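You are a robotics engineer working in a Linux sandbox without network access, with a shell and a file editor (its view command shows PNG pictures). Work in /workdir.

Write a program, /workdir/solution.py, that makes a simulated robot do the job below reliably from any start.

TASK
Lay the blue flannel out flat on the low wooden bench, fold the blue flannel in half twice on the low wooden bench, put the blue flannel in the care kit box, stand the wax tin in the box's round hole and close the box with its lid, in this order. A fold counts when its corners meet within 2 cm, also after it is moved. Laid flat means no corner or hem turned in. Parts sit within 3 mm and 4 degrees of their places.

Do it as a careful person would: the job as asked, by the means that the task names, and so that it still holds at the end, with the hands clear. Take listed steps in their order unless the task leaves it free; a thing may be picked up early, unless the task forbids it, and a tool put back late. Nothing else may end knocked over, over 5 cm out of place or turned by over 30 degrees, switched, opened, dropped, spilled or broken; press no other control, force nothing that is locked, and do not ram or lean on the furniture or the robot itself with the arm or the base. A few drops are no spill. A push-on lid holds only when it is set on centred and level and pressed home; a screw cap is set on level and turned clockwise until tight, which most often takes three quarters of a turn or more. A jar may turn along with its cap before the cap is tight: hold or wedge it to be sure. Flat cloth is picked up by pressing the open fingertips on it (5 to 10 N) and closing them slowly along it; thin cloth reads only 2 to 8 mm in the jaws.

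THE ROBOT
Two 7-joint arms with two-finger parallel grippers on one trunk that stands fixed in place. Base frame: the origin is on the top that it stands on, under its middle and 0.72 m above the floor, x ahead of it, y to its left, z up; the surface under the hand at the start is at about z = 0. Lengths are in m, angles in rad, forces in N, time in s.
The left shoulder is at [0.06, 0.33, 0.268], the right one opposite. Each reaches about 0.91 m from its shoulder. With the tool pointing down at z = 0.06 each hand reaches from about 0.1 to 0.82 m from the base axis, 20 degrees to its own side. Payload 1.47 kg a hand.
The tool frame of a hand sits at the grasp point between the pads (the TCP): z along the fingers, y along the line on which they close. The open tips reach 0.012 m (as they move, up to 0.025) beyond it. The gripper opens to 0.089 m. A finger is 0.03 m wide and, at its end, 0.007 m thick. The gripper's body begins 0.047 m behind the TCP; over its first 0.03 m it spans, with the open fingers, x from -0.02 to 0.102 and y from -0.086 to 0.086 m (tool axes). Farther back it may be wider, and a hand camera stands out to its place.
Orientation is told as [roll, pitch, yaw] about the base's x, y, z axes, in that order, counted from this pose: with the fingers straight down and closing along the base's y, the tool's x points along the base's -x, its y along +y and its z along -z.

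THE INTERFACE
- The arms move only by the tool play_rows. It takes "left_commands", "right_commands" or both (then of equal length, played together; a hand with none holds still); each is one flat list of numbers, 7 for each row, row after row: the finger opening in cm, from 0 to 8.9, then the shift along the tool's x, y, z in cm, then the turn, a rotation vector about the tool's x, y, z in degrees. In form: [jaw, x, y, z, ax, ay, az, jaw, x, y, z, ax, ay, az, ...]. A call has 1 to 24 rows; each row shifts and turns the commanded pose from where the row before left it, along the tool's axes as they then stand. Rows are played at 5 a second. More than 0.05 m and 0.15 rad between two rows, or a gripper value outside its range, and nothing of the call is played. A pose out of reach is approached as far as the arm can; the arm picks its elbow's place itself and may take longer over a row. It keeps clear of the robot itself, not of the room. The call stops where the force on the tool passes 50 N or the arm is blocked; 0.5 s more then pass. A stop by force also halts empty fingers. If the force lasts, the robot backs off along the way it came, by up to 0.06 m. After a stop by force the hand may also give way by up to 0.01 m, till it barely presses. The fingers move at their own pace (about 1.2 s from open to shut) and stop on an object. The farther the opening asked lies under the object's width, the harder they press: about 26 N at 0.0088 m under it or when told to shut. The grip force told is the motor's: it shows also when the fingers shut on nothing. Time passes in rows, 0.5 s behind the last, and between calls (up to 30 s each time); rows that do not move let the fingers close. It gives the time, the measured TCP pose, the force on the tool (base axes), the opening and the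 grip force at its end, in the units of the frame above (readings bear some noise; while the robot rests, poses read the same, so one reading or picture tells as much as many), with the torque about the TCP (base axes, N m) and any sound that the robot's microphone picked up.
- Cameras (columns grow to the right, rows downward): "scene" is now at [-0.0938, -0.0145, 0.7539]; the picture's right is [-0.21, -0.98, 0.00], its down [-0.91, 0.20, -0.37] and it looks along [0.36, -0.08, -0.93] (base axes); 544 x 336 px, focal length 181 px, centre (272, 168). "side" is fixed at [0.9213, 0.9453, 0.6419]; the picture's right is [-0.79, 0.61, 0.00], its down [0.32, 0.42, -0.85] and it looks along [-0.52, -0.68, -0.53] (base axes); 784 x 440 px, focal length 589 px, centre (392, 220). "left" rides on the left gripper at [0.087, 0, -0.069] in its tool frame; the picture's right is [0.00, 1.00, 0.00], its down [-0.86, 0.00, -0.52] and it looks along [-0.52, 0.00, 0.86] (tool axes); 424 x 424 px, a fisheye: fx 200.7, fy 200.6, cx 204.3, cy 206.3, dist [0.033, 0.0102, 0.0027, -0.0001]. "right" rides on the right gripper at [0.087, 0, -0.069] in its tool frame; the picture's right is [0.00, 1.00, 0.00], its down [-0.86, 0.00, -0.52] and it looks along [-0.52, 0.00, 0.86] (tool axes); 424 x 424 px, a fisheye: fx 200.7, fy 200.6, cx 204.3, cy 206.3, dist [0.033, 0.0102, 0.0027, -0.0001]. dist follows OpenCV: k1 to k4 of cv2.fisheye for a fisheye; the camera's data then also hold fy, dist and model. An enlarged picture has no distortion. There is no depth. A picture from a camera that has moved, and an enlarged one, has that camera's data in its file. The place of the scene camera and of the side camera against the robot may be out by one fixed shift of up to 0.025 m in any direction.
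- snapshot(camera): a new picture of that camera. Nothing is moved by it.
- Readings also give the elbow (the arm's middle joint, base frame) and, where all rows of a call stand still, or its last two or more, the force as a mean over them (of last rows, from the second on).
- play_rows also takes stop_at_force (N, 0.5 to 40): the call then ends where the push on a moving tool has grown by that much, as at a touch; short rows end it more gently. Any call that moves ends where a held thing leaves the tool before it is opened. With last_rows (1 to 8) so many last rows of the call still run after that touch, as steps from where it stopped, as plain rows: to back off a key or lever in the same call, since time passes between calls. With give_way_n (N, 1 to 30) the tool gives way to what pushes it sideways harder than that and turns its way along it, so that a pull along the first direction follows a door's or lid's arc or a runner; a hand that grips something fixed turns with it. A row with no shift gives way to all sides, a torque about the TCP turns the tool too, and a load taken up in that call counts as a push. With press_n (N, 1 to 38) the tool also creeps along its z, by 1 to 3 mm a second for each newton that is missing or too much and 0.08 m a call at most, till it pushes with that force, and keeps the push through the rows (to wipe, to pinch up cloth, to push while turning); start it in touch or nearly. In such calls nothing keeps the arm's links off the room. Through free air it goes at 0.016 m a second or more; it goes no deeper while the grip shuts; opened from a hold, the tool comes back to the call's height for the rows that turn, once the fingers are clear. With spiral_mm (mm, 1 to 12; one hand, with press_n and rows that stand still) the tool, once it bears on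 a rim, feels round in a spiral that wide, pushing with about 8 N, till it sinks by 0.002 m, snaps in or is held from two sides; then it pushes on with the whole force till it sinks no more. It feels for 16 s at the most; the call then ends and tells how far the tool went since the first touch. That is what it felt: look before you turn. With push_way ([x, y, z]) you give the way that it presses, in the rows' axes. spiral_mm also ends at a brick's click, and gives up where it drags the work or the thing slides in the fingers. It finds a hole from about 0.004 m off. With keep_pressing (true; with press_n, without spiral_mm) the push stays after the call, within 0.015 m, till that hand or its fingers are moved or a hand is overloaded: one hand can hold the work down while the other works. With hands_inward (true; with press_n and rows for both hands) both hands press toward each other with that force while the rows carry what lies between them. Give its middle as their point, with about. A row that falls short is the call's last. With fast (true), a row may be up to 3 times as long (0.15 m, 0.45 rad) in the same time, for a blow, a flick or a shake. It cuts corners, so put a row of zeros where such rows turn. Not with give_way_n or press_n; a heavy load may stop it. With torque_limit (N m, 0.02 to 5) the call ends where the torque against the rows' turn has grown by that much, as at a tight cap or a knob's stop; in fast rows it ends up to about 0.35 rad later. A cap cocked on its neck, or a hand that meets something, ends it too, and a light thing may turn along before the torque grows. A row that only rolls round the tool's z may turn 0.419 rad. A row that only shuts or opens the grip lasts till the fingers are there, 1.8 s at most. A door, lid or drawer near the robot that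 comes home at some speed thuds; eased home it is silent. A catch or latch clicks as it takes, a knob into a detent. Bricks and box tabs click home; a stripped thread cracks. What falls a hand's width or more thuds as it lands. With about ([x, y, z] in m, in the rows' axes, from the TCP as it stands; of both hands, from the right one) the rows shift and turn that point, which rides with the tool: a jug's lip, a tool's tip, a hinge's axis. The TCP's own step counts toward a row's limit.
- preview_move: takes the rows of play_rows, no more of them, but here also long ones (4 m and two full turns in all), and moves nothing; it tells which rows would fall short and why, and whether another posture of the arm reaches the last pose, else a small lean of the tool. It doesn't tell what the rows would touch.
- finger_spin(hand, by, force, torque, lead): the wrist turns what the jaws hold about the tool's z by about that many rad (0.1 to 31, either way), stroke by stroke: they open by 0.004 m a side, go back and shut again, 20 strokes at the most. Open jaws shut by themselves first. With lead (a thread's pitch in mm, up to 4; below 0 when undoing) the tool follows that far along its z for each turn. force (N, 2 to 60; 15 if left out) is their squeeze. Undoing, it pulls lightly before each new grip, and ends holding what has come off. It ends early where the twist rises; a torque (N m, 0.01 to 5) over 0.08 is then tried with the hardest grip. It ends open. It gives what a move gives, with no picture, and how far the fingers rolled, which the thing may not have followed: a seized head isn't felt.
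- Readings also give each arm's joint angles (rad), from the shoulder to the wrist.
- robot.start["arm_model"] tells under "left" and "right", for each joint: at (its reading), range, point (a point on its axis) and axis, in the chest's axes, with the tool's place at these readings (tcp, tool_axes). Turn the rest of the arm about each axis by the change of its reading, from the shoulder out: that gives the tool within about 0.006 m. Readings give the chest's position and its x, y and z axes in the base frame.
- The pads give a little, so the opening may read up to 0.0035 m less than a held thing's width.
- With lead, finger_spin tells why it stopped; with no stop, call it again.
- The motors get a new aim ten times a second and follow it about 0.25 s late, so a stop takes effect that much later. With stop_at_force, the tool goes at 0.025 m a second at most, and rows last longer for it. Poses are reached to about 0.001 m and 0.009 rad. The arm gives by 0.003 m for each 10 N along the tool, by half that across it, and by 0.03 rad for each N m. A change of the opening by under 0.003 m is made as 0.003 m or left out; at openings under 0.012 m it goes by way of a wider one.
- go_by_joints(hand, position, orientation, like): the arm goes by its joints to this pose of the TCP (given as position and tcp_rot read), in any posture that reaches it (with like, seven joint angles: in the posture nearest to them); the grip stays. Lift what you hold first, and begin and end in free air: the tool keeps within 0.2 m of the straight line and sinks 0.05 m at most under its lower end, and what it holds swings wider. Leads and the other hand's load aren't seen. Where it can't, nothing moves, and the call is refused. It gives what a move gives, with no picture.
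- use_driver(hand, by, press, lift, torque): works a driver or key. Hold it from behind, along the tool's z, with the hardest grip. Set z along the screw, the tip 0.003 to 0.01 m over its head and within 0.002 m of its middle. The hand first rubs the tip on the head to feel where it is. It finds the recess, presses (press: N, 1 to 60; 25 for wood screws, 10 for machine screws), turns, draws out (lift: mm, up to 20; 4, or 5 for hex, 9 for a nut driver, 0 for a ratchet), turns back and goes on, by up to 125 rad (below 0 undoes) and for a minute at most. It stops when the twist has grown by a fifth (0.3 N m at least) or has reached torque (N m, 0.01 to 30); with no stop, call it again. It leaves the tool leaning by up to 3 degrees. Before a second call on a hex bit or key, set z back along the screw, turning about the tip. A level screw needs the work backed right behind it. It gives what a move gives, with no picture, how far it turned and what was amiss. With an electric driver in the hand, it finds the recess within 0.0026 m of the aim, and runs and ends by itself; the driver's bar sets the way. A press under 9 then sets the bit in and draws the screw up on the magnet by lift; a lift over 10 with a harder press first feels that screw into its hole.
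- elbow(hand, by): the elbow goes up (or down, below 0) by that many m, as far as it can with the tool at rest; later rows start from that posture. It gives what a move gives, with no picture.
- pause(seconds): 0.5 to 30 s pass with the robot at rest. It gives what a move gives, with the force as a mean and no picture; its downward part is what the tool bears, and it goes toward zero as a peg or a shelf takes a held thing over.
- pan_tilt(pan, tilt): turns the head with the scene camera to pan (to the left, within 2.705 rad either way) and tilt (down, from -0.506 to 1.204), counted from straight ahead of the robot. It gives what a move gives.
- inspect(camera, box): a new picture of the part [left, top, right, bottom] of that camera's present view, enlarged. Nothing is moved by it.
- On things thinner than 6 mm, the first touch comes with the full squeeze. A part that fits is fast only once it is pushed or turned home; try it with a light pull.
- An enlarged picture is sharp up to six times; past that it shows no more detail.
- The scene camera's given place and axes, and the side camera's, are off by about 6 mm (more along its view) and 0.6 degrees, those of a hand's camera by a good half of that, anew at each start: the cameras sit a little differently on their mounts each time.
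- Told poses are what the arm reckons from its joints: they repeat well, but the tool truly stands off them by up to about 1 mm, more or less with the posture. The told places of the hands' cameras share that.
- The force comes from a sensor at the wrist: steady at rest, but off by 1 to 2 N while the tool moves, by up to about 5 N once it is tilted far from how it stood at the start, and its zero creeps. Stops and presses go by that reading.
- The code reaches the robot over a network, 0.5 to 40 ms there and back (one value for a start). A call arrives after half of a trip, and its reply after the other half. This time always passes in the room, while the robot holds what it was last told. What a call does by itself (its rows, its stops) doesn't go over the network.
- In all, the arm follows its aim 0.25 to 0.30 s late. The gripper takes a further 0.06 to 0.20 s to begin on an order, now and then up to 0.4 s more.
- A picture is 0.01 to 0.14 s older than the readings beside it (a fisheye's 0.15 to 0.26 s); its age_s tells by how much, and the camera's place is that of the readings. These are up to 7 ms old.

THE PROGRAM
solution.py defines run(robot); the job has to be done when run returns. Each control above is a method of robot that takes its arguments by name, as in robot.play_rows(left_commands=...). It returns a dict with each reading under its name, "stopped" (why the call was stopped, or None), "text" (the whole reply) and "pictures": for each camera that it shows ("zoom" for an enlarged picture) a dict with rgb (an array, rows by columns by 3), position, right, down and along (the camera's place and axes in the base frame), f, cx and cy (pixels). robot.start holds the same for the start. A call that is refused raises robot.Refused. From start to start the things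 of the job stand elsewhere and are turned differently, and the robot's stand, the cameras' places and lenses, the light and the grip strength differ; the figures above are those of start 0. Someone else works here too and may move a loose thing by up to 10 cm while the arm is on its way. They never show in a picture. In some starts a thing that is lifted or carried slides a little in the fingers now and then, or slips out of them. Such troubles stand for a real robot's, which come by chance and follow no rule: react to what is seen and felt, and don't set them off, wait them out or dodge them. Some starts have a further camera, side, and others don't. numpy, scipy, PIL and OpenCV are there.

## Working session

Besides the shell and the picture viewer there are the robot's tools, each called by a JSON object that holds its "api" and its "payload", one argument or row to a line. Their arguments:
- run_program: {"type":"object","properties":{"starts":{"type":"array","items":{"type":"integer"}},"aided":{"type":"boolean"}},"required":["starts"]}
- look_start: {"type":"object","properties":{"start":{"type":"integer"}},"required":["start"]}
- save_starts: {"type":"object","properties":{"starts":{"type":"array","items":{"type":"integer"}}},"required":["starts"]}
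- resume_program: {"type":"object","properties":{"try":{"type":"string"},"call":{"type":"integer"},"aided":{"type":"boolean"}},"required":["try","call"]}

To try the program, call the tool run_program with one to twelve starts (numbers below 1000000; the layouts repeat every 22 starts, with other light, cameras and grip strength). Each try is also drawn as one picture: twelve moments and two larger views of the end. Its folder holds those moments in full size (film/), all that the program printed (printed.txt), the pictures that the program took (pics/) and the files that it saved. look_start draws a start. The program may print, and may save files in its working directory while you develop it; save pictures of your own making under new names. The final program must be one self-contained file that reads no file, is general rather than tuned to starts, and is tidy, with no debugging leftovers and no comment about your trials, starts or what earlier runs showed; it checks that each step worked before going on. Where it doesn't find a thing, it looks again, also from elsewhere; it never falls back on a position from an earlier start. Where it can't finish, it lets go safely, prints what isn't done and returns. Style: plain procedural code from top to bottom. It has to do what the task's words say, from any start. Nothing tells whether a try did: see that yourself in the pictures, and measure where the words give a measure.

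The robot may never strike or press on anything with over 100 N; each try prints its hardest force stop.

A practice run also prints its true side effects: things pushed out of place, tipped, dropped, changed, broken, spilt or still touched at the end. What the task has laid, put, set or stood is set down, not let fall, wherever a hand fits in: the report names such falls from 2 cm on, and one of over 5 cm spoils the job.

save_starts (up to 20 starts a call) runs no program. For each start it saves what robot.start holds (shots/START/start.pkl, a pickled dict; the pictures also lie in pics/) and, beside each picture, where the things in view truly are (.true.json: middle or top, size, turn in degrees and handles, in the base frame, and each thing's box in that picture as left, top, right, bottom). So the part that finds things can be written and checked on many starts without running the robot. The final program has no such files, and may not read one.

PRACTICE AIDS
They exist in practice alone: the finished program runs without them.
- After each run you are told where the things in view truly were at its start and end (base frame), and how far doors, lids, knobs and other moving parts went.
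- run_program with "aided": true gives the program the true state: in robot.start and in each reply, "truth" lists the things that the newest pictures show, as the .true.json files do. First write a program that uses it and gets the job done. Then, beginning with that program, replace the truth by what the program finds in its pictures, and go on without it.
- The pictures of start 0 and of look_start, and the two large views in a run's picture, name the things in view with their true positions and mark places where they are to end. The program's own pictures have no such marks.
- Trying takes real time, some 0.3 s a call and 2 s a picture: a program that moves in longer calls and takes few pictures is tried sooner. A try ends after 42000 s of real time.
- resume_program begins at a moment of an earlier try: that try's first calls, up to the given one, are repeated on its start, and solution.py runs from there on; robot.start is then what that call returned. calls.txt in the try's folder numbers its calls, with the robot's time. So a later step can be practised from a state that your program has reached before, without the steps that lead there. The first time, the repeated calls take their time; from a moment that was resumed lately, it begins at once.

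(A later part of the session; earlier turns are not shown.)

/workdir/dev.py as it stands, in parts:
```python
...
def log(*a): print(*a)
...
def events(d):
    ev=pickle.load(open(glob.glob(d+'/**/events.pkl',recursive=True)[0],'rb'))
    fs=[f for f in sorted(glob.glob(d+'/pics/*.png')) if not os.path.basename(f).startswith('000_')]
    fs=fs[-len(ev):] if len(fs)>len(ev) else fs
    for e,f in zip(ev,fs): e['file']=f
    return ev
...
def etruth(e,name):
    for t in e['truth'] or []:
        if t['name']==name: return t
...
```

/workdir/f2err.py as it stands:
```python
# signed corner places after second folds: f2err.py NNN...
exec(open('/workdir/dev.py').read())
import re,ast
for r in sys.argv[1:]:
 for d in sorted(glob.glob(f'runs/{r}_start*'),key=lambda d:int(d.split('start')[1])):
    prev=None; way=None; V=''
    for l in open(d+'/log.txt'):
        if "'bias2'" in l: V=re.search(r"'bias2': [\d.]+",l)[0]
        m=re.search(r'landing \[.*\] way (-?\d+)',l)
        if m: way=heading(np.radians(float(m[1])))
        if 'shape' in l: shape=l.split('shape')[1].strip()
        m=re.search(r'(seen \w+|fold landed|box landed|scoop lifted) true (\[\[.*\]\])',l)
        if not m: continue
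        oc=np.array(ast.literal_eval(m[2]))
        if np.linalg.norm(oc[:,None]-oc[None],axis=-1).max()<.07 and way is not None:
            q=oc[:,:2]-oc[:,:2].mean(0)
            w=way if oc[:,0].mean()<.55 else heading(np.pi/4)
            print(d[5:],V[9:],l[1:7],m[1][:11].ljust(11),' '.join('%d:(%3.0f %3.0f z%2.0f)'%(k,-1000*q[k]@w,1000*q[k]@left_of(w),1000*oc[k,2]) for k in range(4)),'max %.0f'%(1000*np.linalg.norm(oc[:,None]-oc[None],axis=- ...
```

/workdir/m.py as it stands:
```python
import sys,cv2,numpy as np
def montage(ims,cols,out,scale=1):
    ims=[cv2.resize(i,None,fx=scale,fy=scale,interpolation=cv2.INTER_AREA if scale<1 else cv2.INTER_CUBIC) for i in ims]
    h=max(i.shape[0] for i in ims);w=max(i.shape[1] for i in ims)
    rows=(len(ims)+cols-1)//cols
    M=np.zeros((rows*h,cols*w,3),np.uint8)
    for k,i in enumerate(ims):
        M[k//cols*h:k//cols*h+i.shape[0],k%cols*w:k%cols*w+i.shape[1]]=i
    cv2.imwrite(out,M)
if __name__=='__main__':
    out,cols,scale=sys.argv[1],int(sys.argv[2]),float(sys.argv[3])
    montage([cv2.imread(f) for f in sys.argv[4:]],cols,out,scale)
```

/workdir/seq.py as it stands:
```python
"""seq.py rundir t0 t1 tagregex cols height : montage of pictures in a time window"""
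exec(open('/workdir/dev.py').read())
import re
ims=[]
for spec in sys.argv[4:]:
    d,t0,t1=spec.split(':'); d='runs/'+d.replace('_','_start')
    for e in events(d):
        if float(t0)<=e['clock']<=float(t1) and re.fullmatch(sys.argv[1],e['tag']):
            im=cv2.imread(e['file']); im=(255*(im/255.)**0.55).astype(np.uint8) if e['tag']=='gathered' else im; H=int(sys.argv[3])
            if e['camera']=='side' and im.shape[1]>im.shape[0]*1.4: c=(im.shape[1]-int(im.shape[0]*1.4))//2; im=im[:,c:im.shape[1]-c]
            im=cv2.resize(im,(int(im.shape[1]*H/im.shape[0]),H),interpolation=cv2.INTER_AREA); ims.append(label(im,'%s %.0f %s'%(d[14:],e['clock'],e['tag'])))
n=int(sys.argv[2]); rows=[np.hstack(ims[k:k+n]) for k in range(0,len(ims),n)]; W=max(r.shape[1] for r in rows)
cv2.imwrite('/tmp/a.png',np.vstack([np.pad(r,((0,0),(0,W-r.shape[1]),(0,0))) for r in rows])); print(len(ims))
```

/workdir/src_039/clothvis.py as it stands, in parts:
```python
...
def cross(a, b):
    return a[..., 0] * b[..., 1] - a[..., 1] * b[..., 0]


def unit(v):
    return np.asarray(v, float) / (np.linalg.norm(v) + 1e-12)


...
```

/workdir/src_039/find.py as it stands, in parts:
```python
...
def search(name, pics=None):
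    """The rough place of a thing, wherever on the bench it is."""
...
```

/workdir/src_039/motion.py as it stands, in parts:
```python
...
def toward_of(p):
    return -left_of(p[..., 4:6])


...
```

View /tmp/a.png

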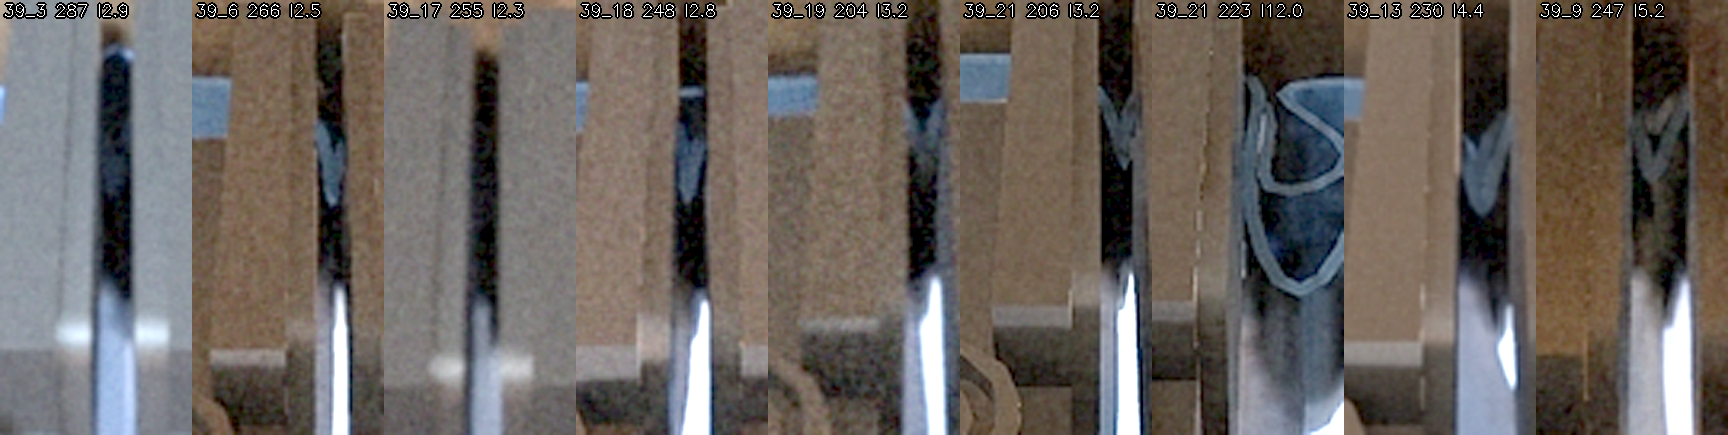

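```bash
cd /workdir && cat > g2.py <<'EOF'
"""g2.py NNN... : second-fold gathers: where the layers' hems lay relative to the hem hand"""
exec(open('/workdir/dev.py').read())
import re,ast
for r in sys.argv[1:]:
 for d in sorted(glob.glob(f'runs/{r}_start*'),key=lambda d:int(d.split('start')[1])):
    oc=None; tw=[]; ev=events(d); n=0
    for l in open(d+'/log.txt'):
        m=re.search(r'seen (\w+) true (\[\[.*\]\])',l)
        if m: oc=np.array(ast.literal_eval(m[2])) if m[1]=='1' else None; n=0
        if 'twist' in l: tw.append([float(x) for x in re.findall(r'float64\(([-\d.e]+)\)',l)])
        m=re.match(r'\[ *([\d.]+) +\d+\] gathered (\w+) \[([^\]]*)\] F (\[.*?\]) w ([\d.]+) ([\d.]+)',l)
        if m and oc is not None:
            p=np.array(m[3].split(),float)
            if m[2]=='left': pl,wl,Fl=p,float(m[5]),m[4]; continue
            ac=unit(pl[:2]-p[:2]); t=float(m[1]); e=[e for e in ev if e['tag']=='gathered' and abs(e['clock']-t)<.5][0]; o2=np.array(etruth(e,'blue flannel')['own_corners'])
            lat=(oc[:,:2]-pl[:2])@ac*1000; s0=cross(ac,oc[:,:2]-pl[:2])*1000; s1=cross(ac,o2[:,:2]-pl[:2])*1000
            print(d[5:8],d[14:].rjust(2),'#%d'%n,'w %4.1f/%4.1f'%(wl*1000,float(m[5])*1000),'lat',lat.round().astype(int),'s0',s0.round().astype(int),'s1',s1.round().astype(int),'z %.1f'%(pl[2]*1000),'lean %.3f %.3f'%(toward_of(pl)@ac,cross(ac,toward_of(pl))),'tw %.2f %.2f'%(tw[-2][0],tw[-1][0]),Fl); n+=1
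EOF
python3 g2.py 038 039 | grep -E "#0" | grep -v -E "038 ( 4|12|14|18|20)"
```

```text
038 13 #0 w  4.4/ 2.3 lat [-4 -3  3 -3] s0 [ 151 -146 -146  149] s1 [ 133 -132 -131  132] z 2.4 lean 0.003 -0.009 tw -0.14 0.03 [-0.8, -1.1, 6.9]
038 19 #0 w  4.4/ 3.2 lat [-2 -3  2 -4] s0 [ 149 -150 -150  142] s1 [ 132 -133 -132  124] z 2.4 lean -0.002 -0.000 tw -0.05 0.06 [-0.5, 0.3, 6.7]
038 21 #0 w  3.2/ 3.2 lat [-2 -2  2  1] s0 [ 149 -147 -148  150] s1 [ 133 -131 -131  131] z 2.1 lean -0.002 -0.003 tw -0.06 -0.02 [-0.1, -0.3, 6.0]
039  2 #0 w  5.3/ 3.2 lat [ 2 -4 -2  2] s0 [ 146 -148 -151  148] s1 [ 131 -132 -134  132] z 2.6 lean -0.002 0.002 tw -0.00 -0.06 [0.4, 0.7, 7.1]
039  3 #0 w  2.9/ 4.0 lat [ 4 -8 -7  1] s0 [-146  146  147 -150] s1 [-131  130  135 -137] z 2.4 lean -0.002 -0.002 tw -0.11 -0.03 [-0.7, 1.0, 7.4]
039  6 #0 w  2.5/ 4.0 lat [-1 -3  1  1] s0 [ 148 -147 -149  149] s1 [ 141 -129 -130  131] z 2.2 lean 0.002 -0.014 tw -0.18 0.02 [-0.2, -0.5, 7.5]
039  9 #0 w  5.2/ 2.9 lat [ 3 -2  1  2] s0 [ 149 -146 -148  149] s1 [ 135 -130 -133  132] z 3.0 lean 0.007 -0.005 tw -0.10 -0.05 [-0.8, -1.7, 7.0]
039 10 #0 w  4.4/ 4.0 lat [ -1 -10   2   0] s0 [ 147 -150 -150  149] s1 [ 131 -131 -132  132] z 2.2 lean 0.002 -0.002 tw -0.04 -0.01 [-0.1, 0.0, 6.8]
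039 13 #0 w  4.4/ 3.6 lat [ 2 -4  0  2] s0 [ 150 -145 -148  150] s1 [ 132 -131 -134  130] z 2.4 lean 0.003 -0.007 tw -0.09 -0.04 [-0.1, -1.0, 6.7]
039 16 #0 w  4.5/ 3.6 lat [ 0 -1 -1 -6] s0 [ 148 -151 -149  139] s1 [ 132 -133 -131  122] z 2.5 lean 0.003 -0.007 tw -0.11 -0.06 [0.1, -0.2, 8.1]
039 17 #0 w  2.3/ 3.6 lat [ 1 -4 -3 -1] s0 [-146  148  146 -149] s1 [-129  131  132 -133] z 2.4 lean 0.003 0.002 tw -0.07 -0.01 [-0.2, 0.7, 6.3]
039 18 #0 w  2.8/ 6.5 lat [-1 -8 -5 -1] s0 [ 147 -149 -150  147] s1 [ 138 -142 -131  130] z 1.9 lean -0.000 0.005 tw -0.06 0.07 [-0.5, 0.5, 7.1]
039 19 #0 w  3.2/ 4.0 lat [ 1 -8 -2  2] s0 [ 146 -148 -149  147] s1 [ 131 -130 -131  131] z 2.0 lean 0.004 0.000 tw -0.05 -0.03 [-1.2, 0.7, 8.5]
039 21 #0 w  3.2/ 4.0 lat [-1 -5 -1 -2] s0 [ 148 -147 -149  148] s1 [ 132 -129 -129  130] z 2.1 lean 0.000 -0.007 tw -0.14 -0.03 [-1.2, 0.4, 8.8]
```

```bash
cd /workdir && python3 f2err.py 039 | grep -E "start(2|9|10|13|16|19|21) " | grep -v "fold landed" | cut -c5-110; python3 seq.py "scoop lifted|box landed" 4 260 039_2:340:372 039_9:260:290 039_13:245:275 039_19:240:270 039_21:255:286 039_10:380:410
```

```text
start2 0.0  345.9 seen 2      0:(  4   2 z 3) 1:(  1  -4 z 2) 2:( -7  -0 z 1) 3:(  2   2 z 7) max 11 566] 
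start2 0.0  359.9 scoop lifte 0:(  6   1 z 3) 1:(  3  -4 z 2) 2:( -4  -1 z 1) 3:( -5   4 z 6) max 13 
start2 0.0  365.1 box landed  0:(  8  -1 z10) 1:(  4  -2 z 8) 2:( -0   1 z 7) 3:(-11   2 z12) max 20 
start2 0.0  370.8 seen 2      0:(  7  -1 z10) 1:(  4  -2 z 8) 2:( -0   1 z 7) 3:(-11   3 z11) max 19 556] 
start9 0.0  265.0 seen 2      0:(  4   1 z 6) 1:(  2  -3 z 4) 2:( -7   4 z 2) 3:(  1  -1 z 9) max 12 553] 
start9 0.0  278.3 scoop lifte 0:(  4   1 z 6) 1:(  2  -4 z 4) 2:( -6   5 z 2) 3:( -0  -2 z 9) max 12 
start9 0.0  283.4 box landed  0:(  2   1 z11) 1:( -1  -1 z 9) 2:( -2   6 z 7) 3:(  1  -6 z14) max 15 
start9 0.0  289.4 seen None   0:(  2   0 z11) 1:( -1  -1 z 9) 2:( -2   6 z 7) 3:(  1  -6 z14) max 14 499] 
start10 0.0  382.4 seen 2      0:(  3   2 z 2) 1:( -2  -2 z 2) 2:( -4  -0 z 1) 3:(  2   0 z 7) max 8 54 ] 
start10 0.0  397.6 scoop lifte 0:(  6   1 z 2) 1:(  1  -2 z 2) 2:( -2   0 z 1) 3:( -5   1 z10) max 14 
start10 0.0  403.0 box landed  0:(  7   1 z 9) 1:(  4  -4 z 8) 2:(  1   2 z 7) 3:(-11   1 z15) max 19 
start10 0.0  409.1 seen 2      0:(  8   1 z 9) 1:(  3  -4 z 8) 2:(  1   2 z 7) 3:(-11   1 z15) max 20 547]
start13 0.0  248.7 seen 2      0:(  4   2 z 4) 1:(  1  -5 z 2) 2:( -6   4 z 2) 3:(  1  -1 z 9) max 11 572]
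start13 0.0  261.7 scoop lifte 0:(  4   1 z 4) 1:(  1  -5 z 2) 2:( -5   4 z 1) 3:(  1  -1 z 8) max 11 
start13 0.0  266.6 box landed  0:(  2   2 z 9) 1:(  0  -3 z 8) 2:( -5   4 z 6) 3:(  2  -4 z13) max 13 
start13 0.0  272.8 seen 2      0:(  2   2 z 9) 1:(  0  -3 z 8) 2:( -5   4 z 6) 3:(  2  -4 z13) max 13 518]
start16 0.0  287.7 seen 2      0:(  4   3 z 5) 1:(  7  -0 z 3) 2:( -4   2 z 2) 3:( -6  -5 z19) max 21 533]
start16 0.0  301.4 scoop lifte 0:(  8   2 z 5) 1:( 10  -1 z 3) 2:( -1   1 z 2) 3:(-16  -2 z18) max 30 
start16 0.0  306.6 box landed  0:( 11   1 z11) 1:( 11   1 z 9) 2:(  1   2 z 7) 3:(-22  -4 z23) max 36 
start16 0.0  312.5 seen 2      0:( 10   1 z11) 1:( 10   1 z 9) 2:(  1   2 z 7) 3:(-21  -3 z23) max 35 571]
start19 0.0  244.8 seen 2      0:(  3   4 z 3) 1:( -1  -5 z 2) 2:( -4   1 z 1) 3:(  2  -0 z 8) max 10 532]
start19 0.0  257.9 scoop lifte 0:(  6   3 z 3) 1:(  2  -6 z 2) 2:( -1   0 z 1) 3:( -6   2 z 8) max 13 
start19 0.0  262.9 box landed  0:(  5   2 z 9) 1:(  3  -5 z 8) 2:(  3  -1 z 6) 3:(-11   4 z12) max 18 
start19 0.0  268.6 seen 2      0:(  5   2 z 9) 1:(  3  -5 z 8) 2:(  2  -1 z 6) 3:(-10   4 z12) max 17 493]
start21 0.0  257.6 seen 2      0:(  4   2 z 1) 1:(  2  -4 z 1) 2:( -7   4 z 1) 3:(  1  -2 z 8) max 12 538]
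start21 0.0  273.2 scoop lifte 0:(  7   1 z 1) 1:(  4  -5 z 1) 2:( -4   3 z 1) 3:( -7   0 z 8) max 16 
start21 0.0  278.2 box landed  0:(  7   1 z 8) 1:(  5  -2 z 7) 2:(  0   5 z 7) 3:(-12  -3 z11) max 19 
start21 0.0  284.7 seen 2      0:(  6   1 z 8) 1:(  5  -2 z 7) 2:( -0   4 z 6) 3:(-10  -3 z12) max 17 519]
12
```

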